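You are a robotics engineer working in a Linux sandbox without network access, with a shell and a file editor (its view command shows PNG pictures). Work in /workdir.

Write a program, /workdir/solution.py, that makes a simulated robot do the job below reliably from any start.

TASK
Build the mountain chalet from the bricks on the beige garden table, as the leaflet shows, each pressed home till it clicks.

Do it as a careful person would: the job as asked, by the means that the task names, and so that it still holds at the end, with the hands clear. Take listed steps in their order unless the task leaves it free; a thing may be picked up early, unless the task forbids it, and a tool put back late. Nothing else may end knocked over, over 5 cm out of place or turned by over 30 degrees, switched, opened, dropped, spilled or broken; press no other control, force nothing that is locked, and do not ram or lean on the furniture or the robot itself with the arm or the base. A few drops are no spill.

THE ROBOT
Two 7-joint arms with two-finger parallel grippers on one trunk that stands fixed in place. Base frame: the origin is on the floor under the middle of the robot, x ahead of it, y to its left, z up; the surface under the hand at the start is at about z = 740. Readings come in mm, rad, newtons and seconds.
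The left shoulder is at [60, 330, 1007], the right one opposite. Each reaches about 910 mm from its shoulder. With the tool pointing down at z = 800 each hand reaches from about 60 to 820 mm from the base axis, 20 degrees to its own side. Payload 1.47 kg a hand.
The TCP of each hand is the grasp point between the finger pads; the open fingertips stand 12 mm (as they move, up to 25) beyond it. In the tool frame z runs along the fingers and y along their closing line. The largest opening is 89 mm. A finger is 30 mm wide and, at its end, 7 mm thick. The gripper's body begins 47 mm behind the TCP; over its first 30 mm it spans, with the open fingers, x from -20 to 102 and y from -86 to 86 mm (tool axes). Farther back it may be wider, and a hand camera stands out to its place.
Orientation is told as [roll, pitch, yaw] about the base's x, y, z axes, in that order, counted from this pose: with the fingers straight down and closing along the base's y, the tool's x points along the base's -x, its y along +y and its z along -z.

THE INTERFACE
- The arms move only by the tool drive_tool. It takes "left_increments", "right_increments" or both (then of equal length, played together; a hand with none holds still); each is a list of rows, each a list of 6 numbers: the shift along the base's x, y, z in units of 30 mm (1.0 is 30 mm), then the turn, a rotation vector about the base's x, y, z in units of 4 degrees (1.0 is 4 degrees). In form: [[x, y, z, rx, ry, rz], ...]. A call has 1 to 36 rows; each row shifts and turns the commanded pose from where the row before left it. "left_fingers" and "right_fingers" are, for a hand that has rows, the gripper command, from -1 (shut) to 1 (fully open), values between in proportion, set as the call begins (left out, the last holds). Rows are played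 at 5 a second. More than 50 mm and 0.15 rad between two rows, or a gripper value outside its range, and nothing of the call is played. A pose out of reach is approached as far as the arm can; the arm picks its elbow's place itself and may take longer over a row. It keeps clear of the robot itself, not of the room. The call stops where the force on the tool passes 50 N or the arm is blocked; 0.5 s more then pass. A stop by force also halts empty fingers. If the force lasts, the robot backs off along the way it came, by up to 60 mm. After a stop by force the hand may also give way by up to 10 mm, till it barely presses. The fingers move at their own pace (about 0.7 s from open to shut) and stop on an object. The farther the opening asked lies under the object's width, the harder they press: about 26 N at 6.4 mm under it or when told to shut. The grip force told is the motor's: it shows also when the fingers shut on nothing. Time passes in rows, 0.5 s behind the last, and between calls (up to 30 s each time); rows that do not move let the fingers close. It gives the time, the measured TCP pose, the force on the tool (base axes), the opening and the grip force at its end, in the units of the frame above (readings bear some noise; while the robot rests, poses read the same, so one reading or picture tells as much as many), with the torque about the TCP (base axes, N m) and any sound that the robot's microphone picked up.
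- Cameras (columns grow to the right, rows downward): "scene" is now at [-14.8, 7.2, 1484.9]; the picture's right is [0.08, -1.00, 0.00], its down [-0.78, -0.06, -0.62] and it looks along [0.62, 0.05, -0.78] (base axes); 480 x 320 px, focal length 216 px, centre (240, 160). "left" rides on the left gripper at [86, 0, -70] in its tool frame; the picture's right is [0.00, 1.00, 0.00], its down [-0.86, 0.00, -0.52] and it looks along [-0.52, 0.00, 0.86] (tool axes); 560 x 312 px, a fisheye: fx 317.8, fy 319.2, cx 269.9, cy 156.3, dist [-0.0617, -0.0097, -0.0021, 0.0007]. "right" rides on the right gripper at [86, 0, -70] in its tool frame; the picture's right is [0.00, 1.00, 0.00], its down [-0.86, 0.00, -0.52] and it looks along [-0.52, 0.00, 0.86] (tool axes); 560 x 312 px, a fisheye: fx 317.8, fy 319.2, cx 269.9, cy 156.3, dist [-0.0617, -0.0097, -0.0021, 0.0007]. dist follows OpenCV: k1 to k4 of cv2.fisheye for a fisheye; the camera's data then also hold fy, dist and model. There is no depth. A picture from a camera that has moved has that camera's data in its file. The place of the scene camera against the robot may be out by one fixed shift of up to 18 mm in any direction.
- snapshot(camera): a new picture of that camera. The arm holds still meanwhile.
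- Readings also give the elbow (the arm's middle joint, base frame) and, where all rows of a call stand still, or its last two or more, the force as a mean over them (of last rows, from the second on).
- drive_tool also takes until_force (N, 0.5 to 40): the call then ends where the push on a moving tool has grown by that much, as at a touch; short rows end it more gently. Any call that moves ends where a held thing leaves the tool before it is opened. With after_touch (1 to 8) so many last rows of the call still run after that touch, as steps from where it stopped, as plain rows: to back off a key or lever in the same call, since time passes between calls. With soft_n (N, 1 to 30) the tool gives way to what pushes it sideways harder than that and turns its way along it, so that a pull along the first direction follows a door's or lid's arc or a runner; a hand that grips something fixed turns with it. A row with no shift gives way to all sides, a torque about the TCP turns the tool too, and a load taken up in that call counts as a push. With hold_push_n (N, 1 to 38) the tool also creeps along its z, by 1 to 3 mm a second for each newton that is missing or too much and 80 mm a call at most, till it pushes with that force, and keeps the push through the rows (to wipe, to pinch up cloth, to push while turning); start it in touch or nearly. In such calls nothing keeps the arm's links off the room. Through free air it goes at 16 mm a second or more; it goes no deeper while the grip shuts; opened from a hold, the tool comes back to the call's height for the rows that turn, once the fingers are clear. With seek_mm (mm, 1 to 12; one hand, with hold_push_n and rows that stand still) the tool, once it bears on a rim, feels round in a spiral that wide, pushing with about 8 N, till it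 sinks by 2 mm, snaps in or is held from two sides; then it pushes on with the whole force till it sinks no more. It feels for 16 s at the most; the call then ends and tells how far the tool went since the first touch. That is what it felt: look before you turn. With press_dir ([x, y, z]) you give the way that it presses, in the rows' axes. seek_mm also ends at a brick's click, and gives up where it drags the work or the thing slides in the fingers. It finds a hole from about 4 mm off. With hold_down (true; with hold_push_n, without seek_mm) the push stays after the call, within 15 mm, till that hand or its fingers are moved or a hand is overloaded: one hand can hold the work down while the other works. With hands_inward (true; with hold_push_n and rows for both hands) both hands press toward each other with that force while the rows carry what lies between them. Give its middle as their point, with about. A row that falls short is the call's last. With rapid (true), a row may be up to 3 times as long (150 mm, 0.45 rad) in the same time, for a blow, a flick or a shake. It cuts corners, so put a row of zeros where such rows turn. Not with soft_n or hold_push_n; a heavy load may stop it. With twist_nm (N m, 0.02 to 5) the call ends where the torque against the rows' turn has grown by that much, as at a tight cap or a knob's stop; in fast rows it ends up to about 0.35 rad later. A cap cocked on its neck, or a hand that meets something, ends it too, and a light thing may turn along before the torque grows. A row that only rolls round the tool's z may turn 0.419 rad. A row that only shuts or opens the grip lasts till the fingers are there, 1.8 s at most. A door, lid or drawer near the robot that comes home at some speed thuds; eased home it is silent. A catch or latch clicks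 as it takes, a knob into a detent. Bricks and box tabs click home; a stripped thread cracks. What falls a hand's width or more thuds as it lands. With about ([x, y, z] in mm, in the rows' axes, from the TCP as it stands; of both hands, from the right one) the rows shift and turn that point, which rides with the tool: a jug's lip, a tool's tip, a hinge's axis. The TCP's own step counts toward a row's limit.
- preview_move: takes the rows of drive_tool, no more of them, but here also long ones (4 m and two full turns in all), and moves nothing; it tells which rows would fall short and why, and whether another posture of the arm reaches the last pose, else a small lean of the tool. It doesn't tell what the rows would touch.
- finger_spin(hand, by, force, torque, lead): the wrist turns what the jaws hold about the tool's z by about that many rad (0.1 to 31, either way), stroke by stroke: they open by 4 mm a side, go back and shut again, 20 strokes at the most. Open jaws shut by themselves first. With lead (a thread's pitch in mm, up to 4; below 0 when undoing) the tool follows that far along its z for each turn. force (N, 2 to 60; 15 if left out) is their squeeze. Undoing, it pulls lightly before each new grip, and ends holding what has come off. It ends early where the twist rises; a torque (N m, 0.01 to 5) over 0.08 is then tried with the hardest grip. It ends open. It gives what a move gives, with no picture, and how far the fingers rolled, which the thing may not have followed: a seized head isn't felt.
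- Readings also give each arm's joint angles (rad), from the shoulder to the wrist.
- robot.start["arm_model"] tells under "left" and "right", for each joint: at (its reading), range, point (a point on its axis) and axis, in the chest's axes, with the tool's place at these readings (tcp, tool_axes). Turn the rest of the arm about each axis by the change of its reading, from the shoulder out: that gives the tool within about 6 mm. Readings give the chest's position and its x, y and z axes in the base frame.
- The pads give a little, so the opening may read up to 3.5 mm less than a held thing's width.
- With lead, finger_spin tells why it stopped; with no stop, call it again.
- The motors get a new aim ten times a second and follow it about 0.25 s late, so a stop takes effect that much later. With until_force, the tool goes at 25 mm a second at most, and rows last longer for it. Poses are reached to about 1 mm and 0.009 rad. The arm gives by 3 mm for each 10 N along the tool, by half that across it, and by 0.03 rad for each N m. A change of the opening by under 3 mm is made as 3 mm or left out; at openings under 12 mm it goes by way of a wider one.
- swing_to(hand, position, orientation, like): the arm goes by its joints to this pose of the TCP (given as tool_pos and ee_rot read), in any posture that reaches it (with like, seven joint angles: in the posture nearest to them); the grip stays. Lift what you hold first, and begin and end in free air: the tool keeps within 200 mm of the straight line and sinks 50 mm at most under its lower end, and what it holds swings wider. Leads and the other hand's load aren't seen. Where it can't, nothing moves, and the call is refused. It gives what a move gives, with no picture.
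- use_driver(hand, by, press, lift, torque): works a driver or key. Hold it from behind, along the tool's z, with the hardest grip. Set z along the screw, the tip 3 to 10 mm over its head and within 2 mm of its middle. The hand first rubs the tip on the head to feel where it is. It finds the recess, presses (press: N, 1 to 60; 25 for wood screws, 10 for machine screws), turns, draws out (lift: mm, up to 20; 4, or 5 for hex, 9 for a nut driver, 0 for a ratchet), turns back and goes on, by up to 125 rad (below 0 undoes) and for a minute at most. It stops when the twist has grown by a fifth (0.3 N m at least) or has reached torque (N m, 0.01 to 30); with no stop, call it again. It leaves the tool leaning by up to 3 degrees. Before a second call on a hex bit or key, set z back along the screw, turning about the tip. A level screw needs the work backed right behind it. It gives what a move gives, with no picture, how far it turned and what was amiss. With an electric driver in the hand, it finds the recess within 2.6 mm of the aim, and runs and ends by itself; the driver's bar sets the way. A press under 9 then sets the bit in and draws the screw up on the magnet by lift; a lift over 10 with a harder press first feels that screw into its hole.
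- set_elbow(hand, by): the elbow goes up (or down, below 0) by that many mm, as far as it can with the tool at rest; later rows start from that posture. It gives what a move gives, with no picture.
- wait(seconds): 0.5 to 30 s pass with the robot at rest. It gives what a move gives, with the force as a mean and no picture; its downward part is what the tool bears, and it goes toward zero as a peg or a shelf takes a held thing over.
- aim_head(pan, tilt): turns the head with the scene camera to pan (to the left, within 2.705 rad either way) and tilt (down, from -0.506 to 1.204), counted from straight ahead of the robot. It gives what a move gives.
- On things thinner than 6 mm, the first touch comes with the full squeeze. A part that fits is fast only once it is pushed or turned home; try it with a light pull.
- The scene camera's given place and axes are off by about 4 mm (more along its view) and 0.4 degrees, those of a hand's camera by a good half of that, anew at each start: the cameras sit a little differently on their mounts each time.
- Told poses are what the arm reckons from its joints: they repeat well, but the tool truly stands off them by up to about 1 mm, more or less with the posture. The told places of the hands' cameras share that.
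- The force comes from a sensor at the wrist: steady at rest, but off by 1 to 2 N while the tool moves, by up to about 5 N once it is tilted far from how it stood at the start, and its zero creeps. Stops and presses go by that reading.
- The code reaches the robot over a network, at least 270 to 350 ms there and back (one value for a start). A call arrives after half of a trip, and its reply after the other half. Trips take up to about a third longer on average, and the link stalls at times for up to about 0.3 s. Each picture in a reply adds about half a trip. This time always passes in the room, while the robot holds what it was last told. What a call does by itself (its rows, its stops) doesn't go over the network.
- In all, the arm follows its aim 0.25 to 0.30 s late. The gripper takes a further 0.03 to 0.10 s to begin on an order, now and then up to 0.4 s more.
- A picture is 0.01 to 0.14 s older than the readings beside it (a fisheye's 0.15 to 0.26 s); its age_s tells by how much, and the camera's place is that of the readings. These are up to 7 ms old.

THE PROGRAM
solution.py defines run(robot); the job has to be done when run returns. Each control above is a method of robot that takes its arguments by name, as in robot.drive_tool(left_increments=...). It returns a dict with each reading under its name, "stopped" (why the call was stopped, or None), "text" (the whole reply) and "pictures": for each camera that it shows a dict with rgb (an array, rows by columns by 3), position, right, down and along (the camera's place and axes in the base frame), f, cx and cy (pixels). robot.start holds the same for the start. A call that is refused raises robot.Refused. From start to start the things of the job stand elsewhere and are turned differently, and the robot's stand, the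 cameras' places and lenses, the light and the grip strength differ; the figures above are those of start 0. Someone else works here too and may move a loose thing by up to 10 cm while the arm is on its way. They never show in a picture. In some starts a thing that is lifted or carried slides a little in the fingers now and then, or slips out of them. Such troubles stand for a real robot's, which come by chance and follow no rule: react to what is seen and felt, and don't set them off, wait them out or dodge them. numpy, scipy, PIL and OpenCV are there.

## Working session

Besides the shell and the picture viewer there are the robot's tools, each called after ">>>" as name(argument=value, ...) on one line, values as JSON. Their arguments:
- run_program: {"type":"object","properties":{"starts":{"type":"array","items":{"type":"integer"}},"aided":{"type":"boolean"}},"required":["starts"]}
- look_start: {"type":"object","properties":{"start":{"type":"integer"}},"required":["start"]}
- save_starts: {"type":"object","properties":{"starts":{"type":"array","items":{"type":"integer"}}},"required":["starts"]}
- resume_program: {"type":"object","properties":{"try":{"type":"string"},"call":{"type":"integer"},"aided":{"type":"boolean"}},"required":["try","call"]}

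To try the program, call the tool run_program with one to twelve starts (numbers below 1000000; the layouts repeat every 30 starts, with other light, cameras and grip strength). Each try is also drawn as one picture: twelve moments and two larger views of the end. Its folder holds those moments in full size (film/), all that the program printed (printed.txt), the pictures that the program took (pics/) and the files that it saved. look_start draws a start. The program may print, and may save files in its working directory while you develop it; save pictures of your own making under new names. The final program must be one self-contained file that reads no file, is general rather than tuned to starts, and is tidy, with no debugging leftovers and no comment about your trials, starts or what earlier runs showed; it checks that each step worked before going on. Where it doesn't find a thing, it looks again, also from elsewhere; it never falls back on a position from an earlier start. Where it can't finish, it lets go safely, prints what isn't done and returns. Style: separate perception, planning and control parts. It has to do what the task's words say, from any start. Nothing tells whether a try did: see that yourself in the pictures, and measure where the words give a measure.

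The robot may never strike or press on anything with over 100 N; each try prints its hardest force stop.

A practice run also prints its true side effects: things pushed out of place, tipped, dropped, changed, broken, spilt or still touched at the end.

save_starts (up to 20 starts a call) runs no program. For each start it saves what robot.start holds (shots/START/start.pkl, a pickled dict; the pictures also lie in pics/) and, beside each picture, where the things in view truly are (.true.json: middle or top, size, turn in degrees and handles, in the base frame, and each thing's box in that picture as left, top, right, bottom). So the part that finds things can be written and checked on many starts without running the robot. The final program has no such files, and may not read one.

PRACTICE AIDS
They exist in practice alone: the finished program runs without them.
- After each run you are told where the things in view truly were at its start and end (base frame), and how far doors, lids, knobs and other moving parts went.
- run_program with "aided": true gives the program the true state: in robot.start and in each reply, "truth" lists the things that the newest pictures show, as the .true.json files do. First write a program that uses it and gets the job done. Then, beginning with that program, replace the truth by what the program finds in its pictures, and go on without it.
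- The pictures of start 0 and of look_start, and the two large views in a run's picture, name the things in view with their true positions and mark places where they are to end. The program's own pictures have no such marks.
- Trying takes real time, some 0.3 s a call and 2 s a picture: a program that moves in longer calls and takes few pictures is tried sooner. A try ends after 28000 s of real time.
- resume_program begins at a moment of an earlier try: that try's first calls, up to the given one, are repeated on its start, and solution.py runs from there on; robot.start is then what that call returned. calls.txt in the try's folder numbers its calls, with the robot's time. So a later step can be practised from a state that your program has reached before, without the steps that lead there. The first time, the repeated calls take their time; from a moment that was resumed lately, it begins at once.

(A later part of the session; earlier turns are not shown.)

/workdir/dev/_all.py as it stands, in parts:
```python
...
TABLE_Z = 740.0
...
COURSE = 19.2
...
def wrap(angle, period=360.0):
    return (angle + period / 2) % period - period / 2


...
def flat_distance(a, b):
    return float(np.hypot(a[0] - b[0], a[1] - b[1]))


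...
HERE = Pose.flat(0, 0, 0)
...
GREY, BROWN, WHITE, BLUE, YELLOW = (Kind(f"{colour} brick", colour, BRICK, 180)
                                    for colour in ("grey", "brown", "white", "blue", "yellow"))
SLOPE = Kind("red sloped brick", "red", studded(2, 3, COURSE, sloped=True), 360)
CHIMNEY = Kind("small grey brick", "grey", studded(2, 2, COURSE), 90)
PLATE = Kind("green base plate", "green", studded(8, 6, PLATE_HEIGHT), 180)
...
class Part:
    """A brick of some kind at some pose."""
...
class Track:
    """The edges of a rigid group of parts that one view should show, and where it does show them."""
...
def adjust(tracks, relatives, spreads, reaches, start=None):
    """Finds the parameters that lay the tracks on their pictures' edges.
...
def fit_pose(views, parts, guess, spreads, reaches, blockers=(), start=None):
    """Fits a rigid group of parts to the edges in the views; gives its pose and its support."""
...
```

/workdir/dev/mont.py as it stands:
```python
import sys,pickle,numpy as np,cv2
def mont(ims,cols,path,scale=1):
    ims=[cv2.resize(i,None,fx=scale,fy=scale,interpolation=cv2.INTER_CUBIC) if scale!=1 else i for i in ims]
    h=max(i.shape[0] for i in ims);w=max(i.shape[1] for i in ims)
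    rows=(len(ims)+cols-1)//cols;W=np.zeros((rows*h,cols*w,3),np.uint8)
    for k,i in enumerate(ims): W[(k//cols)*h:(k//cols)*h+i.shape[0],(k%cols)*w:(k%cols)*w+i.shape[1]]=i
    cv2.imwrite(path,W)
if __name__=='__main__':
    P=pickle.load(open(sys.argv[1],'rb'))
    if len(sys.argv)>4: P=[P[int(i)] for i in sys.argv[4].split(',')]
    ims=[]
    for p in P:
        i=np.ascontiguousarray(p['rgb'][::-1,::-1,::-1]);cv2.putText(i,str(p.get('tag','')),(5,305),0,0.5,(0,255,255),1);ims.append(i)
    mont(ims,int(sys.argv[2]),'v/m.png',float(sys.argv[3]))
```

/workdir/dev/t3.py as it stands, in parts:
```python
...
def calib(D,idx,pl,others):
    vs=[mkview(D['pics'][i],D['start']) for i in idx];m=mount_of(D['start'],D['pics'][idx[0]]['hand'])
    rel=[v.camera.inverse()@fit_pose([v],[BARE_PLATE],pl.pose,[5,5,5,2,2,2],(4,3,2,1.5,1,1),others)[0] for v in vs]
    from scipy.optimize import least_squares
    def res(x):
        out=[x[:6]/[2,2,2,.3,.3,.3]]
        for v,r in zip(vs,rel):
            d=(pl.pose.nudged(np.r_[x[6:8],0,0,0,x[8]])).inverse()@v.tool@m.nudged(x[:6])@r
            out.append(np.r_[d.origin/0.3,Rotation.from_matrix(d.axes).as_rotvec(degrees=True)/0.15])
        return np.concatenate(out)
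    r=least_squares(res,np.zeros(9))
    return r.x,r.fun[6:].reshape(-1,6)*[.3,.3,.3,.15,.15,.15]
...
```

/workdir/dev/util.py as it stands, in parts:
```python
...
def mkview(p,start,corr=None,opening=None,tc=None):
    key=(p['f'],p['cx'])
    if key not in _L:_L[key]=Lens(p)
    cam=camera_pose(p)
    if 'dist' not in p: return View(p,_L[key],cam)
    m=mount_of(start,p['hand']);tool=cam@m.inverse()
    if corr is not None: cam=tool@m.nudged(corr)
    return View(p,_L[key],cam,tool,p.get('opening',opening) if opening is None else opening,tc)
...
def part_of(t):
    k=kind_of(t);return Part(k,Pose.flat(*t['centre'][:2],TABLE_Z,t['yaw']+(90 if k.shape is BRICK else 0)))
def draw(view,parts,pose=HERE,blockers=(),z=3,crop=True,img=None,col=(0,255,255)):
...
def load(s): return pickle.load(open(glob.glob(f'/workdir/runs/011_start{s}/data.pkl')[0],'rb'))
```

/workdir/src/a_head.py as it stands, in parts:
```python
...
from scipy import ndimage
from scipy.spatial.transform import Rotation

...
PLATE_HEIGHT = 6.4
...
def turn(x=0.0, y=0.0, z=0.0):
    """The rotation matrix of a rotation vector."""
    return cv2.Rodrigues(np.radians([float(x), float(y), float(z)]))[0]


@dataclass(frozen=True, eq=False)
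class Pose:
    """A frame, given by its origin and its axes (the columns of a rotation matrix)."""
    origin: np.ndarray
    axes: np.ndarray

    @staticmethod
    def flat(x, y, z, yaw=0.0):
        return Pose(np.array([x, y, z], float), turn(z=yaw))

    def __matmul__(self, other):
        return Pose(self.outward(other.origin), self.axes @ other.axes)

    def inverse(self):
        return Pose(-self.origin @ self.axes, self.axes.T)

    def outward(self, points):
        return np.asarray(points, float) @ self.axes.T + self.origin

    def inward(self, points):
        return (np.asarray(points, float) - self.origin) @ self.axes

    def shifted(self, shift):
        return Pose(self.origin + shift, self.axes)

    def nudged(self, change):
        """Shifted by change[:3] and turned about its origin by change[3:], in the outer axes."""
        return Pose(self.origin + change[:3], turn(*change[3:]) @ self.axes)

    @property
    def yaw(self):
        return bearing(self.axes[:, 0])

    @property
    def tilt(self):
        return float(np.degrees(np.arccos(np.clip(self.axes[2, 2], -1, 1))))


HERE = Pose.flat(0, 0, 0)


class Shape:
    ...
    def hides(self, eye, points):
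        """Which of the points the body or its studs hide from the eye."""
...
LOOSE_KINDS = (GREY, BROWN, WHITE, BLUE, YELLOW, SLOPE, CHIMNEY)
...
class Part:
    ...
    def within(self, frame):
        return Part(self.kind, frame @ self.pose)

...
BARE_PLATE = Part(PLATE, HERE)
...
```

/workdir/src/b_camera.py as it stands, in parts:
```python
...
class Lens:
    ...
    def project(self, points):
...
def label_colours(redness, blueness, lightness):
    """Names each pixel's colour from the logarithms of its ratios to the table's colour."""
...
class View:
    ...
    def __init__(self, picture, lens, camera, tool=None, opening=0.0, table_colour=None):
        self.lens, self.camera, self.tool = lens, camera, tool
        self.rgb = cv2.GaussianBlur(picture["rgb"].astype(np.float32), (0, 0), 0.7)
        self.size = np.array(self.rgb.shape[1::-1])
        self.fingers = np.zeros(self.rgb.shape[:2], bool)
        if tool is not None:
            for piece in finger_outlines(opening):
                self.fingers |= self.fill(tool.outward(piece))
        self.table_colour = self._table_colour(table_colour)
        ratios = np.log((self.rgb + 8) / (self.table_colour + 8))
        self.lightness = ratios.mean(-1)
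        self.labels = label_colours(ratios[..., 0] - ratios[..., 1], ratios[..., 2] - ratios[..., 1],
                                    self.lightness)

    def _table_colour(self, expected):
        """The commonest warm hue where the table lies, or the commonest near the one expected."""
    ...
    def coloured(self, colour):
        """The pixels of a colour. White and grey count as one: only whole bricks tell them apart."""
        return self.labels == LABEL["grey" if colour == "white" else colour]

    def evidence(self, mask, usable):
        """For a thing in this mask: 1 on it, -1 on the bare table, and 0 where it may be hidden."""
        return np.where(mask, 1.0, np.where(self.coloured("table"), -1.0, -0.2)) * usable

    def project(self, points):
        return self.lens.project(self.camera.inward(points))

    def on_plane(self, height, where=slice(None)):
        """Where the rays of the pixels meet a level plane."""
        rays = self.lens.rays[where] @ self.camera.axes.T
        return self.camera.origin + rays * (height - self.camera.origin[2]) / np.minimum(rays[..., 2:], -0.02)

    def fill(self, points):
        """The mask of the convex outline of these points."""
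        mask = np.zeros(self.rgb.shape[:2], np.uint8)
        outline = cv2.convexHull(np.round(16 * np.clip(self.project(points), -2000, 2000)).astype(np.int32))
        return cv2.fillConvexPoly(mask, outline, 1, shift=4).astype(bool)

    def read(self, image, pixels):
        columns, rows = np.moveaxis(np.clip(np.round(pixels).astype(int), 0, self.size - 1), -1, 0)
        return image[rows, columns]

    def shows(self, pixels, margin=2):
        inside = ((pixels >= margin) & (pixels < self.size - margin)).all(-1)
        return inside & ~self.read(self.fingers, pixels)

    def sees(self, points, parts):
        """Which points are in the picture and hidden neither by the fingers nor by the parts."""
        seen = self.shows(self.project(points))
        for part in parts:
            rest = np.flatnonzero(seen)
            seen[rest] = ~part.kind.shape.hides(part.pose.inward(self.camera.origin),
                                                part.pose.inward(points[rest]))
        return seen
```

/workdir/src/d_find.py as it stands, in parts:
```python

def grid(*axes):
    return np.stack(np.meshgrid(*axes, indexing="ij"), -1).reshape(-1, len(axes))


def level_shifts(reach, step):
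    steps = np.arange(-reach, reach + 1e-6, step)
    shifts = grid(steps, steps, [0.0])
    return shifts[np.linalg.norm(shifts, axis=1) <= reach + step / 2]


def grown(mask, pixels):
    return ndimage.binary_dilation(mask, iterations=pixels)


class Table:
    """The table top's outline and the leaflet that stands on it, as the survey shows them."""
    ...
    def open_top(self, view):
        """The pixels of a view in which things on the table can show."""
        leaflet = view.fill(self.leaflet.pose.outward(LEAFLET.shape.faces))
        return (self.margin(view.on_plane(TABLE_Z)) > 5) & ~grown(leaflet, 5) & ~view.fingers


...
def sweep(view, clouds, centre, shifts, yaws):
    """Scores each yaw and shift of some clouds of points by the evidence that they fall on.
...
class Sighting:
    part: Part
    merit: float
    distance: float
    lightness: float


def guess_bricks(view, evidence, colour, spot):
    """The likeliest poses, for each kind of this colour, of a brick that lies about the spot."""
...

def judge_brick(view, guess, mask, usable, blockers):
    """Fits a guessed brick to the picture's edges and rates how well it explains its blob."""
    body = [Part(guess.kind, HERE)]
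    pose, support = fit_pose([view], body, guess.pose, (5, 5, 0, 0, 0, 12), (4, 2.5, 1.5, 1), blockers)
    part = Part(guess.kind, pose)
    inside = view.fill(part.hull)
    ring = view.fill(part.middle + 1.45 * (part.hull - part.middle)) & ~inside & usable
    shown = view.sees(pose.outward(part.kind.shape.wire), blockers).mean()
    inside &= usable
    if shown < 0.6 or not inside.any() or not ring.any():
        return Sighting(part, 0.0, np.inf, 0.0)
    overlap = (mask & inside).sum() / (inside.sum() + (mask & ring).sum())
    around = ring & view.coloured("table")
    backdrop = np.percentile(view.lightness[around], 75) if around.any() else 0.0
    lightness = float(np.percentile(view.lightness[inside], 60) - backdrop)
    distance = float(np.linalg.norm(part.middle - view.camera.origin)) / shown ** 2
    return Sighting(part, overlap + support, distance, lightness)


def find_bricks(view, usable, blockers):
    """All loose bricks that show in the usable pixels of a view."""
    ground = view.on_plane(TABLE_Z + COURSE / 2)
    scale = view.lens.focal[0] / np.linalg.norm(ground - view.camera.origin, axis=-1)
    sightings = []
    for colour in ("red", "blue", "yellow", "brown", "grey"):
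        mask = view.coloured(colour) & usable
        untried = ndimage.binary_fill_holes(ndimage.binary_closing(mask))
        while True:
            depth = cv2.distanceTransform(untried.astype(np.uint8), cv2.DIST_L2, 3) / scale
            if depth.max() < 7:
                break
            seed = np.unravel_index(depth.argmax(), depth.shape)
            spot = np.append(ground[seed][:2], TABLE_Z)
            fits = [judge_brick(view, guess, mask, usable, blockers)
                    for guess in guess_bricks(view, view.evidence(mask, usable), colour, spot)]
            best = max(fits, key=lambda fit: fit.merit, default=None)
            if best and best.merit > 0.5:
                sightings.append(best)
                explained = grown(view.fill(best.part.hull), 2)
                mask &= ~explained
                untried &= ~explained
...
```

View /workdir/v/m.png

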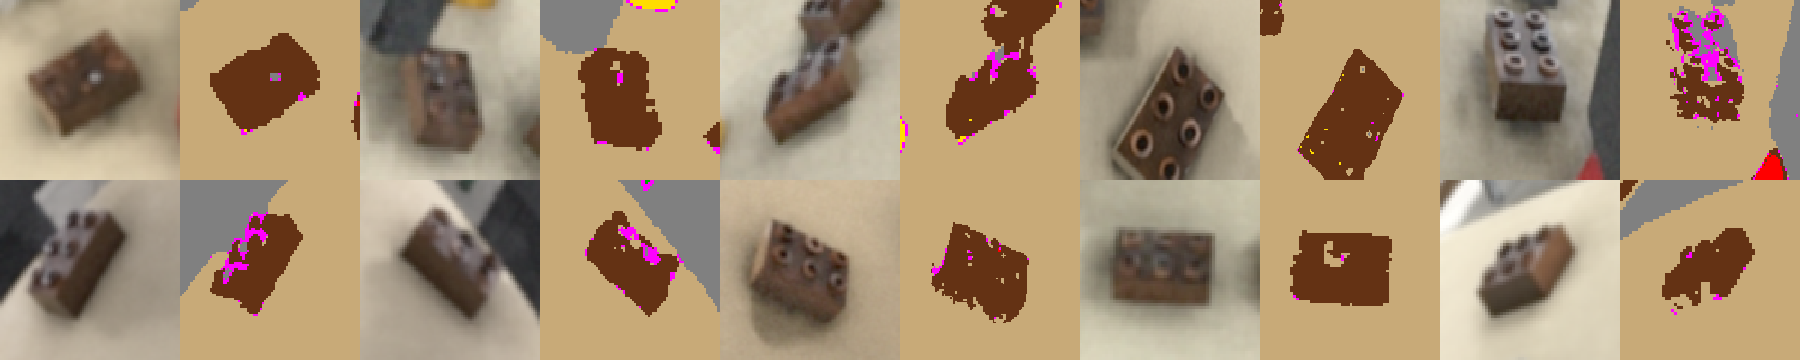

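```bash
cd /workdir && python3 - <<'E'
s=open('/workdir/src/b_camera.py').read()
s=s.replace('''        """For a thing in this mask: 1 on it, -1 on the bare table, and 0 where it may be hidden."""
        return np.where(mask, 1.0, np.where(self.coloured("table"), -1.0, -0.2)) * usable
''','''        """For a thing in this mask: 1 on it, -1 on the bare table, and 0 where it may be hidden."""
        return np.where(mask, 1.0, -self.bareness) * usable
''')
s=s.replace('''                                    self.lightness)
''','''                                    self.lightness)
        self.bareness = self.coloured("table") * np.clip((self.lightness + 0.75) / 0.4, 0, 1)
''')
open('/workdir/src/b_camera.py','w').write(s)
s=open('/workdir/src/d_find.py').read()
a=s.index('def judge_brick');
s=s[:a]+'''def judge_brick(view, guess, mask, usable, blockers):
    """Fits a guessed brick to the picture's edges and rates how well it explains its blob."""
    body = [Part(guess.kind, HERE)]
    pose, support = fit_pose([view], body, guess.pose, (5, 5, 0, 0, 0, 12), (4, 2.5, 1.5, 1), blockers)
    part = Part(guess.kind, pose)
    halo = part.middle + 1.4 * (part.hull - part.middle)
    inside = view.fill(part.hull)
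    ring = view.fill(halo) & ~inside & usable
    inside &= usable
    if not ring.any() or mask[inside].sum() <= 0.4 * inside.sum():
        return Sighting(part, 0.0, 0.0, 0.0, 0.0)
    filled = np.where(mask, 1.0, 0.6 * (1 - view.bareness))[inside].sum()
    overlap = filled / (inside.sum() + (mask & ring).sum())
    pixels = view.project(halo)
    clearness = float(np.mean(view.shows(pixels) & view.read(usable, pixels)))
    around = view.lightness[ring & view.coloured("table")]
    lightness = np.percentile(view.lightness[inside], 60) - (np.percentile(around, 75) if len(around) else 0)
    return Sighting(part, overlap + support, clearness,
                    float(np.linalg.norm(part.middle - view.camera.origin)), float(lightness))


def find_bricks(view, usable, blockers):
    """All loose bricks that show in the usable pixels of a view."""
    ground = view.on_plane(TABLE_Z + COURSE / 2)
    scale = view.lens.focal[0] / np.linalg.norm(ground - view.camera.origin, axis=-1)
    unexplained = usable.copy()
    sightings = []
    for colour in ("red", "blue", "yellow", "brown", "grey"):
        mask = view.coloured(colour) & unexplained
        untried = cv2.medianBlur(mask.astype(np.uint8), 7)
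        while True:
            depth = cv2.distanceTransform(untried, cv2.DIST_L2, 3) / scale
            if depth.max() < 6:
                break
            seed = np.unravel_index(depth.argmax(), depth.shape)
            spot = np.append(ground[seed][:2], TABLE_Z)
            fits = [judge_brick(view, guess, mask, usable, blockers)
                    for guess in guess_bricks(view, view.evidence(mask, usable), colour, spot)]
            best = max(fits, key=lambda fit: fit.merit, default=None)
            if best and best.merit > 0.8:
                sightings.append(best)
                unexplained &= ~grown(view.fill(best.part.hull), 2)
                mask &= unexplained
            untried &= unexplained & (np.linalg.norm(ground - ground[seed], axis=-1) > 18)
    return sightings
'''
s=s.replace('''    merit: float
    distance: float''','''    merit: float
    clearness: float
    distance: float''')
open('/workdir/src/d_find.py','w').write(s)
E
cat > dev/t7.py <<'E'
from util import *
C=pickle.load(open('calib.pkl','rb'))
rows=[];ims=[]
for s in map(int,sys.argv[1:]):
    D=load(s);vs=[mkview(D['pics'][i],D['start']) for i in range(5)];tb=Table(vs)
    tr=[part_of(t) for t in D['things']];pl=[p for p in tr if p.kind is PLATE][0]
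    tc={D['pics'][i]['hand']:vs[i].table_colour for i in (2,4)}
    for i in range(1,len(D['pics'])):
        p=D['pics'][i];cal=p['hand']==C[s][0] and s!=54;v=mkview(p,D['start'],C[s][1][:6] if cal else None,tc=tc[p['hand']])
        us=tb.open_top(v)&~grown(v.fill(pl.hull),2)
        S=find_bricks(v,us,[pl])
        for q in S:
            n=min(tr,key=lambda t:flat_distance(t.pose.origin,q.part.pose.origin));d=flat_distance(n.pose.origin,q.part.pose.origin)
            if d>25 and q.part.kind is CHIMNEY: continue
            dy=wrap(q.part.pose.yaw-n.pose.yaw,n.kind.symmetry);ok=q.part.kind is n.kind or (n.kind is WHITE and q.part.kind is GREY)
            im=cv2.resize(draw(v,[Part(q.part.kind,HERE)],q.part.pose,z=3),(150,150))
            rows.append(dict(s=s,i=i,tag=p['tag'],kind=q.part.kind.name,true=n.kind.name if d<25 else None,d=d,dy=dy,m=q.merit,c=q.clearness,r=q.distance,l=q.lightness,ok=ok,cal=cal,im=im))
        for t in tr:
            if t.kind is not PLATE and v.read(us,v.project(t.hull)).all() and v.shows(v.project(t.hull)).all() and not any(flat_distance(t.pose.origin,q.part.pose.origin)<15 for q in S): print('MISS',s,i,t.kind.name,round(np.linalg.norm(t.middle-v.camera.origin)))
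pickle.dump(rows,open(f'rows{sys.argv[1]}.pkl','wb'))
E
cat > dev/t7b.py <<'E'
from util import *
R=pickle.load(open('rows31.pkl','rb'))+pickle.load(open('rows37.pkl','rb'))
bad=lambda r:not r['ok'] or r['d']>9 or abs(r['dy'])>9
for lo,hi in((0,.7),(.7,.85),(.85,.95),(.95,1.01)):
    print('clear',lo,[(a,len(X),sum(map(bad,X))) for a,b in((0,250),(250,400),(400,550),(550,2000)) for X in [[r for r in R if lo<=r['c']<hi and a<=r['r']<b]]])
G=[r for r in R if r['c']>=.85 and not bad(r)]
for a,b in((0,220),(220,400),(400,700)):
    X=[r for r in G if a<=r['r']<b and r['cal']];print(a,len(X),'d',np.percentile([r['d'] for r in X],(50,90,100)),'yaw',np.percentile([abs(r['dy']) for r in X],(50,90,100)),'merit',np.percentile([r['m'] for r in X],(0,10,50)))
for k in('white brick','grey brick'): print(k,np.percentile([r['l'] for r in G if r['true']==k],(0,5,50,95,100)))
B=[r for r in R if r['c']>=.85 and bad(r)][:36];ims=[]
for r in B:
    cv2.putText(r['im'],f"{r['s']}-{r['i']} m{r['m']:.2f} r{r['r']:.0f}",(1,12),0,.42,(0,0,0));ims.append(r['im'])
mont(ims,12,'/workdir/v/m.png')
E
cd dev && (python3 t7.py 31 33 35 > o1.txt & python3 t7.py 37 54 56 > o2.txt; wait; cat o1.txt o2.txt | cut -c1-200); python3 t7b.py
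```

```text
MISS 31 15 yellow brick 727
MISS 35 4 grey brick 792
MISS 37 8 brown brick 283
clear 0 [(0, 38, 9), (250, 122, 42), (400, 31, 21), (550, 29, 24)]
clear 0.7 [(0, 21, 1), (250, 24, 1), (400, 13, 2), (550, 7, 3)]
clear 0.85 [(0, 21, 0), (250, 17, 0), (400, 8, 1), (550, 6, 3)]
clear 0.95 [(0, 112, 1), (250, 92, 3), (400, 143, 9), (550, 57, 12)]
0 37 d [0.8  1.47 2.18] yaw [0.17 0.61 0.88] merit [1.44 1.55 1.67]
220 111 d [1.53 3.14 5.31] yaw [0.49 1.37 5.3 ] merit [1.27 1.43 1.57]
400 84 d [1.99 4.11 6.43] yaw [0.66 1.86 3.99] merit [1.21 1.37 1.51]
white brick [-0.06 -0.04  0.17  0.42  0.44]
grey brick [-0.82 -0.69 -0.46 -0.22 -0.17]
```

View /workdir/v/m.png

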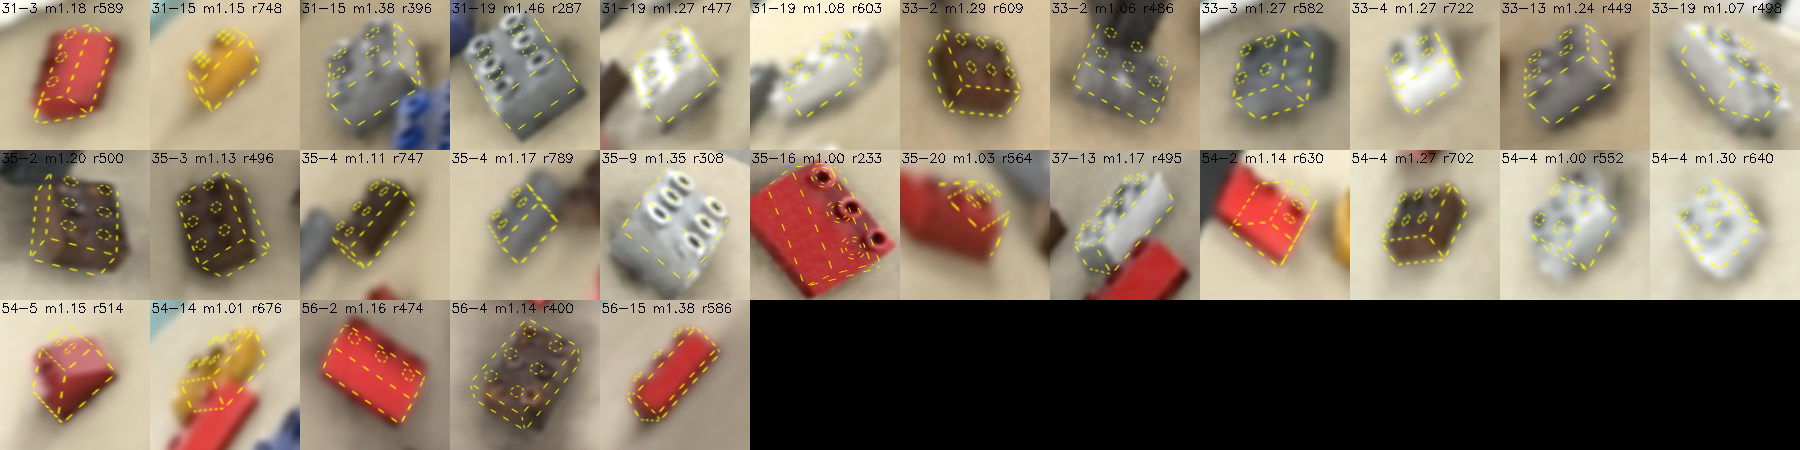

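```bash
cd /workdir && cat > dev/t9.py <<'E'
from util import *
R=pickle.load(open('rows31.pkl','rb'))+pickle.load(open('rows37.pkl','rb'))
print([(r['s'],r['i'],r['c'],r['d'],r['dy'],r['cal']) for r in R if r['s']==35 and r['i']==16 and r['kind'].startswith('red')])
C=pickle.load(open('calib.pkl','rb'));F={}
for s in (31,33,35,37,54,56):
    D=load(s);vs=[mkview(D['pics'][i],D['start']) for i in range(5)];tc={D['pics'][i]['hand']:vs[i].table_colour for i in (2,4)}
    tr=[part_of(t) for t in D['things']]
    for i in range(1,len(D['pics'])):
        p=D['pics'][i];v=mkview(p,D['start'],C[s][1][:6] if p['hand']==C[s][0] and s!=54 else None,tc=tc[p['hand']])
        for t in tr:
            if t.kind in(WHITE,GREY) and v.shows(v.project(t.middle+1.3*(t.hull-t.middle))).all():
                r=np.linalg.norm(t.middle-v.camera.origin)
                if r>560: continue
                ins=v.fill(t.hull);ring=v.fill(t.middle+1.5*(t.hull-t.middle))&~ins&v.coloured('table');ring2=v.fill(t.middle+2.2*(t.hull-t.middle))&~ins&v.coloured('table')
                m=ins&v.coloured('grey');lr=np.log((v.rgb+8)/(v.table_colour+8));red=lr[...,0];
                f={}
                for q in (30,50,70,85):
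                    f[f'p{q} ring50']=np.percentile(v.lightness[m],q)-np.percentile(v.lightness[ring],50)
                    f[f'p{q} wide50']=np.percentile(v.lightness[m],q)-np.percentile(v.lightness[ring2],50)
                    f[f'p{q} red wide']=np.percentile(red[m],q)-np.percentile(red[ring2],50)
                f['hue']=-np.median((lr[...,2]-lr[...,0])[m])+np.median((lr[...,2]-lr[...,0])[ring2])
                f['mix']=f['p50 wide50']+2*f['hue']
                for k,x in f.items(): F.setdefault(k,{}).setdefault(t.kind.colour,[]).append(x)
for k,d in F.items():
    w,g=np.array(d['white']),np.array(d['grey']);print(k,np.percentile(w,(0,50)),np.percentile(g,(100,50)),'gap',round(w.min()-g.max(),2),"d'",round((w.mean()-g.mean())/(w.std()+g.std()),2))
E
cd dev && python3 t9.py
```

```text
[(35, 16, 1.0, 13.151946067440472, 159.27359833044784, True), (35, 16, 1.0, 1.294662503497175, -0.27251058010313045, True), (35, 16, 0.6785714285714286, 6.793034761487479, -0.6337351642895328, True), (35, 16, 0.4642857142857143, 3.1819261511612336, 0.27562074659877567, True)]
p30 ring50 [-0.2   0.09] [-0.29 -0.55] gap 0.09 d' 2.07
p30 wide50 [-0.27 -0.03] [-0.38 -0.69] gap 0.11 d' 2.23
p30 red wide [-0.36 -0.13] [-0.53 -0.84] gap 0.18 d' 2.43
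p50 ring50 [-0.04  0.19] [-0.19 -0.44] gap 0.15 d' 2.18
p50 wide50 [-0.11  0.09] [-0.28 -0.57] gap 0.17 d' 2.3
p50 red wide [-0.21 -0.02] [-0.44 -0.72] gap 0.23 d' 2.51
p70 ring50 [0.12 0.31] [-0.05 -0.31] gap 0.17 d' 2.19
p70 wide50 [-0.03  0.19] [-0.16 -0.42] gap 0.13 d' 2.25
p70 red wide [-0.13  0.07] [-0.31 -0.56] gap 0.19 d' 2.42
p85 ring50 [0.18 0.41] [ 0.09 -0.15] gap 0.09 d' 2.1
p85 wide50 [0.03 0.29] [-0.05 -0.27] gap 0.08 d' 2.14
p85 red wide [-0.06  0.16] [-0.19 -0.41] gap 0.13 d' 2.32
hue [-0.29 -0.26] [-0.3  -0.35] gap 0.0 d' 2.14
mix [-0.58 -0.41] [-0.98 -1.24] gap 0.4 d' 3.25
```

```bash
cd /workdir && cat > dev/t10.py <<'E'
from util import *
import _all
C=pickle.load(open('calib.pkl','rb'));s,i=35,16
D=load(s);vs=[mkview(D['pics'][k],D['start']) for k in range(5)];tb=Table(vs);tc={D['pics'][k]['hand']:vs[k].table_colour for k in (2,4)}
p=D['pics'][i];v=mkview(p,D['start'],C[s][1][:6],tc=tc[p['hand']]);us=tb.open_top(v)
J=_all.judge_brick
def j(view,g,*a):
    r=J(view,g,*a)
    if g.kind is SLOPE: print(g.pose.origin,round(g.pose.yaw),'->',r.part.pose.origin,round(r.part.pose.yaw),round(r.merit,2))
    return r
_all.judge_brick=j
S=find_bricks(v,us,[]);print([(part_of(t).pose.origin,t['yaw']) for t in D['things'] if 'slop' in t['name']])
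im=None
for q in S: im=draw(v,[Part(q.part.kind,HERE)],q.part.pose,z=2,crop=False,img=im)
mont([im[::-1,::-1]],1,'/workdir/v/m.png')
E
cd dev && python3 t10.py
```

```text
[725.13 281.   740.  ] 75 -> [725.11 283.11 740.  ] 74 1.0
[724.13 281.5  740.  ] 90 -> [724.33 282.29 740.  ] 89 0.97
[722.13 281.   740.  ] 105 -> [722.86 280.41 740.  ] 101 0.97
[650.84 174.74 740.  ] 165 -> [653.75 175.27 740.  ] 157 1.64
[653.84 174.74 740.  ] -30 -> [653.39 175.19 740.  ] -23 1.11
[623.7  388.84 740.  ] 120 -> [622.2  386.75 740.  ] 124 1.7
[620.7  387.34 740.  ] 60 -> [619.81 387.33 740.  ] 58 1.11
[622.7  387.84 740.  ] -60 -> [622.75 387.91 740.  ] -59 1.12
[622.95 269.66 740.  ] 75 -> [623.73 269.92 740.  ] 75 1.55
[622.45 270.66 740.  ] -105 -> [623.76 269.96 740.  ] -105 1.16
[(array([482., 101., 740.]), -28.0), (array([724., 270., 740.]), -85.0), (array([623., 380., 740.]), 125.0), (array([625., 267., 740.]), 75.0), (array([ 452., -186.,  740.]), 19.0), (array([654., 174., 740.]), 157.0)]
```

View /workdir/v/m.png

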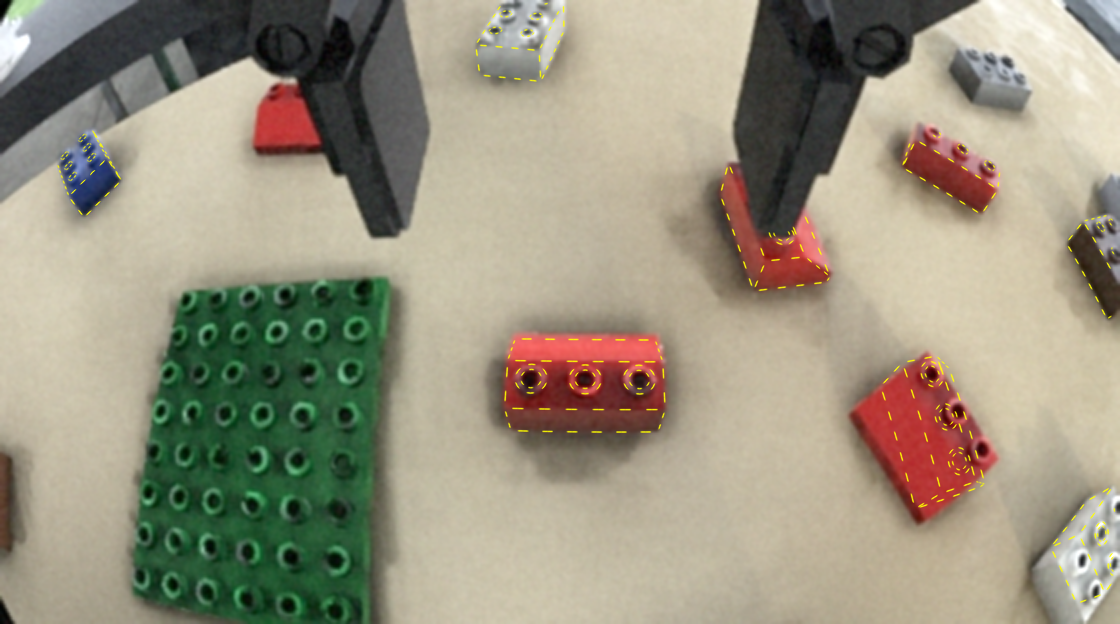

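```bash
cd /workdir && python3 - <<'E'
s=open('/workdir/src/b_camera.py').read()
s=s.replace('''        self.lightness = ratios.mean(-1)
        self.labels = label_colours(ratios[..., 0] - ratios[..., 1], ratios[..., 2] - ratios[..., 1],
                                    self.lightness)
        self.bareness = self.coloured("table") * np.clip((self.lightness + 0.75) / 0.4, 0, 1)
''','''        red, green, blue = np.moveaxis(ratios, -1, 0)
        lightness = (red + green + blue) / 3
        self.labels = label_colours(red - green, blue - green, lightness)
        self.bareness = self.coloured("table") * np.clip((lightness + 0.75) / 0.4, 0, 1)
        self.whiteness = lightness + 2 * (red - blue)
''')
open('/workdir/src/b_camera.py','w').write(s)
s=open('/workdir/src/d_find.py').read()
a=s.index('@dataclass(frozen=True, eq=False)\nclass Sighting')
s=s[:a]+'''@dataclass(frozen=True, eq=False)
class Sighting:
    """A loose brick as a picture shows it. Of two sightings, that with less doubt is the better."""
    part: Part
    merit: float
    doubt: float


def halo(part, size):
    return part.middle + size * (part.hull - part.middle)


class BrickFinder:
    """Explains the blobs in the usable pixels of a view by loose bricks."""
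    WHITE_OVER_TABLE = -0.78

    def __init__(self, view, usable):
        self.view, self.usable = view, usable
        self.mask = None

    def find_all(self):
        ground = self.view.on_plane(TABLE_Z + COURSE / 2)
        scale = self.view.lens.focal[0] / np.linalg.norm(ground - self.view.camera.origin, axis=-1)
        unexplained = self.usable.copy()
        for colour in ("red", "blue", "yellow", "brown", "grey"):
            self.mask = self.view.coloured(colour) & unexplained
            untried = cv2.medianBlur(self.mask.astype(np.uint8), 7)
            while (depth := cv2.distanceTransform(untried, cv2.DIST_L2, 3) / scale).max() > 6:
                seed = ground[np.unravel_index(depth.argmax(), depth.shape)]
                fits = [self._fit(guess) for guess in self._guesses(colour, seed)]
                best = max(fits, key=lambda fit: fit.merit, default=None)
                if best and best.merit > 0.9:
                    yield best
                    unexplained &= ~grown(self.view.fill(best.part.hull), 2)
                    self.mask &= unexplained
                untried &= unexplained & (np.linalg.norm(ground - seed, axis=-1) > 18)

    def _guesses(self, colour, seed):
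        """The likeliest poses, for each kind of this colour, of a brick that covers the seed."""
        spot = np.append(seed[:2], TABLE_Z)
        shifts = level_shifts(21, 3)
        evidence = self.view.evidence(self.mask, self.usable)
        for kind in (kind for kind in LOOSE_KINDS if kind.colour == colour):
            yaws = np.arange(0, kind.symmetry, 15)
            scores = sweep(self.view, [(evidence, kind.shape.wire)], spot, shifts, yaws)
            guesses = [Part(kind, Pose(spot + shifts[row > row.max() - 0.02].mean(0), turn(z=yaw)))
                       for yaw, row in zip(yaws, scores)]
            rating = np.array([self._overlap(guess) for guess in guesses])
            peaks = (rating >= np.roll(rating, 1)) & (rating >= np.roll(rating, -1)) & (rating > 0.45)
            yield from (guesses[index] for index in np.argsort(-rating * peaks)[:min(3, peaks.sum())])

    def _overlap(self, part):
        """How well a brick's outline and its blob agree; gloss may hide some of its colour."""
        inside = np.flatnonzero(self.view.fill(part.hull) & self.usable)
        own = self.mask.flat[inside]
        if own.sum() <= 0.4 * len(inside):
            return 0.0
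        spill = np.count_nonzero(self.view.fill(halo(part, 1.5)) & self.mask) - own.sum()
        return np.where(own, 1.0, 0.6 * (1 - self.view.bareness.flat[inside])).sum() / (len(inside) + spill)

    def _fit(self, guess):
        pose, support = fit_pose([self.view], [Part(guess.kind, HERE)], guess.pose,
                                 (5, 5, 0, 0, 0, 12), (4, 2.5, 1.5, 1))
        part = Part(guess.kind, pose)
        merit = support + self._overlap(part)
        if part.kind is GREY and merit > support and self._whiteness(part) > self.WHITE_OVER_TABLE:
            part = Part(WHITE, pose)
        pixels = self.view.project(halo(part, 1.4))
        clearness = np.mean(self.view.shows(pixels) & self.view.read(self.usable, pixels))
        distance = np.linalg.norm(part.middle - self.view.camera.origin)
        return Sighting(part, merit, distance / max(clearness * min(merit / 1.4, 1), 0.1) ** 4)

    def _whiteness(self, part):
        around = self.view.whiteness[self.view.fill(halo(part, 2.2)) & self.view.coloured("table")]
        own = self.view.whiteness[self.view.fill(part.hull) & self.mask]
        return np.median(own) - (np.median(around) if len(around) else 0.0)


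def align_colours(view, parts, guess, usable, reach, turn_reach, blockers=()):
    """Shifts and turns a level group of parts till its colours fall on those of the picture."""
    scene = [*blockers, *(part.within(guess) for part in parts)]
    clouds = []
    for colour in sorted({part.kind.colour for part in parts}):
        points = np.vstack([(guess @ part.pose).outward(part.kind.shape.faces)
                            for part in parts if part.kind.colour == colour])
        points = points[::max(1, len(points) // 900)]
        points = points[view.unhidden(points, scene)]
        evidence = np.where(view.coloured(colour), 1.0, -0.5 - 0.5 * view.bareness) * usable
        clouds.append((evidence, points - guess.origin))
    shift, yaw = np.zeros(3), 0.0
    while reach > 2:
        shifts = shift + level_shifts(reach, reach / 4)
        yaws = yaw + np.linspace(-1, 1, 2 * int(np.ceil(turn_reach / 10)) + 3) * turn_reach
        scores = sweep(view, clouds, guess.origin, shifts, yaws)
        row, column = np.unravel_index(scores.argmax(), scores.shape)
        shift, yaw = shifts[column], yaws[row]
        reach, turn_reach = reach / 2.5, min(turn_reach / 2.5, 12)
    return guess.nudged(np.array([*shift, 0, 0, yaw]))


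def fit_site(view, parts, guess, blockers=(), height_doubt=1.0):
    """Fits the plate and what is built on it; gives their pose and how well the edges bear it out."""
    level = Pose.flat(*guess.origin[:2], TABLE_Z, guess.yaw)
    spreads = (5, 5, height_doubt, 0.4, 0.4, 4)
    rough, _ = fit_pose([view], parts, level, spreads, (4, 3, 2), blockers)
    change = np.array([*(rough.origin - level.origin), 0, 0, wrap(rough.yaw - level.yaw)])
    return fit_pose([view], parts, level, spreads, (1.5, 1, 0.8), blockers, change)


def track_site(view, parts, guess, usable, blockers=()):
    """Finds the site near where it was."""
    fit = fit_site(view, parts, guess, blockers)
    if fit[1] > SURE_SUPPORT:
        return fit
    guess = align_colours(view, parts, guess, usable, 20, 10, blockers)
    return max(fit, fit_site(view, parts, guess, blockers), key=lambda found: found[1])


def search_site(view, parts, usable, height_doubt=1.0):
    """Finds the site anywhere in the picture, from its green."""
    regions, count = ndimage.label(grown(ndimage.binary_opening(view.coloured("green") & usable), 4))
    if not count:
        return None, 0.0
    green = (regions == np.bincount(regions.ravel())[1:].argmax() + 1) & view.coloured("green")
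    spot = np.median(view.on_plane(TABLE_Z + PLATE_HEIGHT, green), axis=0)
    fits = []
    for yaw in range(0, 180 if len(parts) == 1 else 360, 45):
        guess = align_colours(view, parts, Pose.flat(*spot[:2], TABLE_Z, yaw), usable, 50, 25)
        guess = align_colours(view, parts, guess, usable, 12, 8)
        fits.append(fit_site(view, parts, guess, height_doubt=height_doubt))
    return max(fits, key=lambda found: found[1])


def fit_held(view, kind, expected):
    """Fits the brick between the fingers; gives its pose in the tool's frame and its support.

    The pads fix all but its shift along the tool's x and z and its turn about the tool's y.
    """
    body = [Part(kind, HERE)]
    in_camera = view.camera.inverse() @ view.tool

    def refined(start):
        track = Track(view, body, view.tool @ expected.nudged(start))
        change = adjust([track], lambda change: [in_camera @ expected.nudged(change)],
                        (4, 0.4, 3, 0.2, 4, 0.2), (3, 2, 1.2, 0.8), start)
        return expected.nudged(change), track.support(in_camera @ expected.nudged(change))

    fit = refined(np.zeros(6))
    if fit[1] > SURE_SUPPORT:
        return fit
    starts = grid(np.arange(-9, 10, 3), [0], np.arange(-4, 13, 4), [0], np.arange(-24, 25, 12), [0])
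    evidence = np.where(view.coloured(kind.colour), 1.0, -1.0) * ~view.fingers
    scores = [view.read(evidence, view.project((view.tool @ expected.nudged(start)).outward(kind.shape.wire))).mean()
              for start in starts]
    return max(fit, *(refined(start) for start in starts[np.argsort(scores)[-12:]]), key=lambda found: found[1])


def calibrate_mount(tools, sights, mount, site):
    """Corrects a hand camera's pose on its tool from the site's pose in several of its pictures."""
    def misses(change):
        placed = site.nudged(np.array([*change[6:8], 0, *change[8:]])).inverse()
        errors = [placed @ tool @ mount.nudged(change[:6]) @ sight for tool, sight in zip(tools, sights)]
        return np.concatenate([change / (2, 2, 3, 0.25, 0.25, 0.25, 10, 10, 0.2, 0.2, 10),
                               *(error.origin / 0.3 for error in errors),
                               *(error.rotation / 0.15 for error in errors)])

    return mount.nudged(least_squares(misses, np.zeros(11)).x[:6])
'''
s=s.replace('''def grid(*axes):''','''SURE_SUPPORT = 0.55


def grid(*axes):''')
open('/workdir/src/d_find.py','w').write(s)
s=open('/workdir/src/b_camera.py').read()
a=s.index('    def sees(self')
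s=s[:a]+'''    def unhidden(self, points, parts):
        clear = np.ones(len(points), bool)
        for part in parts:
            clear[clear] = ~part.kind.shape.hides(part.pose.inward(self.camera.origin),
                                                  part.pose.inward(points[clear]))
        return clear

    def sees(self, points, parts):
        """Which points are in the picture and hidden neither by the fingers nor by the parts."""
        return self.shows(self.project(points)) & self.unhidden(points, parts)
'''
open('/workdir/src/b_camera.py','w').write(s)
s=open('/workdir/src/a_head.py').read()
s=s.replace('''from scipy.spatial''','''from scipy.optimize import least_squares
from scipy.spatial''')
s=s.replace('''    @property
    def tilt(self):''','''    @property
    def rotation(self):
        return Rotation.from_matrix(self.axes).as_rotvec(degrees=True)

    @property
    def tilt(self):''')
open('/workdir/src/a_head.py','w').write(s)
E
cat > dev/t7.py <<'E'
from util import *
C=pickle.load(open('calib.pkl','rb'))
rows=[];ims=[]
for s in map(int,sys.argv[1:]):
    D=load(s);vs=[mkview(D['pics'][i],D['start']) for i in range(5)];tb=Table(vs)
    tr=[part_of(t) for t in D['things']];pl=[p for p in tr if p.kind is PLATE][0]
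    tc={D['pics'][i]['hand']:vs[i].table_colour for i in (2,4)};T=[];o=[]
    for i in range(1,len(D['pics'])):
        p=D['pics'][i];cal=p['hand']==C[s][0] and s!=54;v=mkview(p,D['start'],C[s][1][:6] if cal else None,tc=tc[p['hand']])
        if i<12:
            t0=time.time();ps,su=search_site(v,[BARE_PLATE],tb.open_top(v),4);o.append(f'{flat_distance(ps.origin,pl.pose.origin):.0f}/{su:.2f}' if ps else '-');ts=time.time()-t0
        us=tb.open_top(v)&~grown(v.fill(pl.hull),2)
        t0=time.time();S=list(BrickFinder(v,us).find_all());T.append(time.time()-t0)
        for q in S:
            n=min(tr,key=lambda t:flat_distance(t.pose.origin,q.part.pose.origin));d=flat_distance(n.pose.origin,q.part.pose.origin)
            if d>25 and q.part.kind is CHIMNEY: continue
            dy=wrap(q.part.pose.yaw-n.pose.yaw,n.kind.symmetry);ok=q.part.kind is n.kind
            im=cv2.resize(draw(v,[Part(q.part.kind,HERE)],q.part.pose,z=3),(150,150))
            rows.append(dict(s=s,i=i,tag=p['tag'],kind=q.part.kind.name,true=n.kind.name if d<25 else None,d=d,dy=dy,m=q.merit,r=q.doubt,ok=ok,cal=cal,im=im))
        for t in tr:
            if t.kind is not PLATE and v.read(us,v.project(t.hull)).all() and v.shows(v.project(t.hull)).all() and not any(flat_distance(t.pose.origin,q.part.pose.origin)<15 for q in S): print('MISS',s,i,t.kind.name,round(np.linalg.norm(t.middle-v.camera.origin)))
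    print(s,'time',np.mean(T).round(2),np.max(T).round(2),'site',' '.join(o),round(ts,2))
pickle.dump(rows,open(f'rows{sys.argv[1]}.pkl','wb'))
E
cat > dev/t7b.py <<'E'
from util import *
R=pickle.load(open('rows31.pkl','rb'))+pickle.load(open('rows37.pkl','rb'))
bad=lambda r:not r['ok'] or r['d']>9 or abs(r['dy'])>9
print([(a,len(X),sum(map(bad,X)),sum(r['true'] is None for r in X)) for a,b in((0,250),(250,400),(400,550),(550,800),(800,1200),(1200,2500),(2500,1e9)) for X in [[r for r in R if a<=r['r']<b]]])
B=sorted([r for r in R if bad(r)],key=lambda r:r['r'])[:12];ims=[]
for r in B: print(r['s'],r['i'],r['kind'],'/',r['true'],round(r['d']),round(r['dy']),round(r['m'],2),round(r['r']))
E
cd dev && (python3 t7.py 31 33 35 > o1.txt & python3 t7.py 37 54 56 > o2.txt; wait; cat o1.txt o2.txt | cut -c1-200); python3 t7b.py
```

```text
MISS 31 15 yellow brick 727
MISS 31 19 white brick 591
31 time 0.29 0.53 site 3/0.32 1/0.54 1/0.56 2/0.47 1/0.68 1/0.79 1/0.76 1/0.77 1/0.83 1/0.73 1/0.79 0.45
33 time 0.25 0.52 site - 3/0.43 5/0.46 3/0.42 2/0.67 2/0.80 1/0.78 1/0.81 1/0.83 1/0.72 1/0.75 0.48
35 time 0.27 0.67 site 2/0.66 0/0.56 7/0.45 5/0.53 1/0.75 1/0.84 1/0.83 1/0.88 1/0.87 1/0.79 2/0.80 0.49
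37 time 0.29 0.6 site 2/0.62 2/0.51 2/0.62 27/0.52 1/0.76 1/0.82 1/0.85 1/0.89 1/0.87 1/0.78 1/0.78 0.51
54 time 0.32 0.82 site 4/0.58 2/0.55 5/0.44 2/0.50 2/0.66 2/0.74 3/0.78 4/0.86 5/0.85 5/0.73 3/0.73 0.46
56 time 0.26 0.53 site 3/0.44 2/0.34 2/0.59 3/0.56 1/0.56 1/0.74 1/0.70 1/0.79 0/0.75 1/0.63 1/0.68 0.5
[(0, 102, 0, 0), (250, 116, 1, 0), (400, 150, 1, 0), (550, 72, 7, 0), (800, 45, 6, 0), (1200, 75, 16, 1), (2500, 262, 118, 37)]
31 19 small grey brick / grey brick 2 89 1.46 287
31 15 small grey brick / grey brick 11 85 1.38 424
35 2 small grey brick / grey brick 4 89 1.41 561
54 14 red sloped brick / red sloped brick 4 11 1.45 610
56 15 red sloped brick / red sloped brick 13 -4 1.38 627
35 13 grey brick / grey brick 4 14 1.15 648
31 19 white brick / white brick 14 5 1.27 704
33 13 small grey brick / grey brick 3 -89 1.24 742
56 2 brown brick / brown brick 1 -9 1.17 748
33 2 brown brick / brown brick 10 1 1.29 836
54 4 brown brick / brown brick 9 -4 1.27 1034
33 4 small grey brick / white brick 1 -87 1.27 1057
```

```bash
cd /workdir && cat > dev/t11.py <<'E'
from util import *
P=pickle.load(open('/workdir/runs/010_start0/pics.pkl','rb'));st=pickle.load(open('/workdir/shots/0/start.pkl','rb'))
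print([ (i,p['tag']) for i,p in enumerate(P)]);print(P[0].keys())
E
cd dev && python3 t11.py; sed -n '/^def run/,$p' ../runs/010_start0/solution.py | cut -c1-220
```

```text
[(0, 'pre'), (1, 'grip'), (2, 'over'), (3, 'hover'), (4, 'low'), (5, 'pressed'), (6, 'after'), (7, 'pre'), (8, 'grip'), (9, 'over'), (10, 'hover'), (11, 'low'), (12, 'pressed'), (13, 'after'), (14, 'pre'), (15, 'grip'), (16, 'over'), (17, 'hover'), (18, 'low'), (19, 'pressed'), (20, 'after'), (21, 'pre'), (22, 'grip'), (23, 'over'), (24, 'hover'), (25, 'low'), (26, 'pressed'), (27, 'after'), (28, 'pre'), (29, 'grip'), (30, 'over'), (31, 'hover'), (32, 'low'), (33, 'pressed'), (34, 'after'), (35, 'pre'), (36, 'grip'), (37, 'over'), (38, 'hover'), (39, 'low'), (40, 'pressed'), (41, 'after'), (42, 'x'), (43, 'end')]
dict_keys(['position', 'right', 'down', 'along', 'f', 'cx', 'cy', 'fy', 'dist', 'model', 'age_s', 'rgb', 'tag', 'hand', 'tool', 'truth'])
def run(robot):
    A=Arm(robot,'right'); L=Arm(robot,'left')
    L.go([350,600,1017])
    def near(a,ref): return a+180*np.round((ref-a)/180)
    def turn(p,yaw,**k):
        while abs(yaw-A.yaw)>100:
            m=A.yaw+np.sign(yaw-A.yaw)*90; A.go((A.p+p)/2,Rz(m)@R0,settle=0); A.yaw=m
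        A.yaw=yaw; return A.go(p,Rz(yaw)@R0,**k)
    A.yaw=0
    C=np.array([604,-111.])
    def put(name,src,tyaw,col,layer,pyaw,side,method,dv=8):
        print('=====',name,col,layer,method)
        turn(np.array([*src,850]),tyaw,fingers=0.4); A.snap('pre')
        A.go([*src,770.6],step=20); A.grip(-1); A.snap('grip')
        A.go([*src,850],step=20)
        z=777.3+19.2*layer
        turn(np.array([*C,z+50]),pyaw); o=A.snap('over')
        pl=tr(o,'plate',C); c=np.array(pl[0][:2]); a=np.radians(pl[1])
        u=np.array([np.cos(a),np.sin(a)]); v=np.array([u[1],-u[0]]); T=c+col*16*u+dv*v
        A.go([*(T+side*3*u),z+34],Rz(near(pl[1],pyaw))@R0); o=A.snap('hover'); print(tr(o,name,T),pl)
        A.go([*(T+side*3*u),z+9],step=8,settle=0)
        A.go([*T,z+8]); A.snap('low')
        if method==0:
            o=A.drive([[0,0,-2/30,0,0,0]]*15,until_force=28)
        elif method==1:
            o=A.drive([[0,0,-1/30,0,0,0]]*12,until_force=3)
            o=A.drive([[0]*6]*8,hold_push_n=25)
        elif method==2:
            o=A.drive([[0,0,-1/30,0,0,0]]*12,until_force=3)
            for i in range(6):
                o=A.drive([[0,0,-2/30,0,0,0]]*2)
                if 'click' in o['text']: break
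        A.drive([[0]*6]*2)
        print(tr(o,name,T),tr(o,'plate',C)); A.snap('pressed')
        o=A.grip(0.3); A.sync(o)
        o=A.go(A.p+[0,0,50],step=20); A.sync(o); o=A.snap('after'); print(tr(o,name,T),tr(o,'plate',C))
    put('brown',(441,-239),-106,0,0,-83,0,0)
    put('blue',(451,-311),-47,2,0,-83,1,1)
    put('yellow',(456,-146),-116,-2,0,-83,-1,2)
    put('red',(725,-265),-187,3,1,-263,0,2)
    put('brown',(450,43),-179,1,1,-83,-1,0)
    put('red',(544,51),-101,-3,1,-263,0,0)
    # drag
    o=A.snap('x'); pl=tr(o,'plate',C); c=np.array(pl[0][:2]); a=np.radians(pl[1]); u=np.array([np.cos(a),np.sin(a)]); v=np.array([u[1],-u[0]])
    turn(np.array([*(c-36*v),860]),-173,fingers=0.1)
    A.go([*(c-36*v),785])
    o=A.drive([[0,0,-1/30,0,0,0]]*20,until_force=4)
    o=A.drive([[-3/30,0,0,0,0,0]]*25,hold_push_n=5); print(tr(o,'plate',C))
    o=A.drive([[0,0,0,0,0,0.5]]*20,hold_push_n=5); print(tr(o,'plate',C)); A.sync(o)
    A.go(A.p+[0,0,90]);A.snap('end')
    pickle.dump(PICS,open('pics.pkl','wb'))
```

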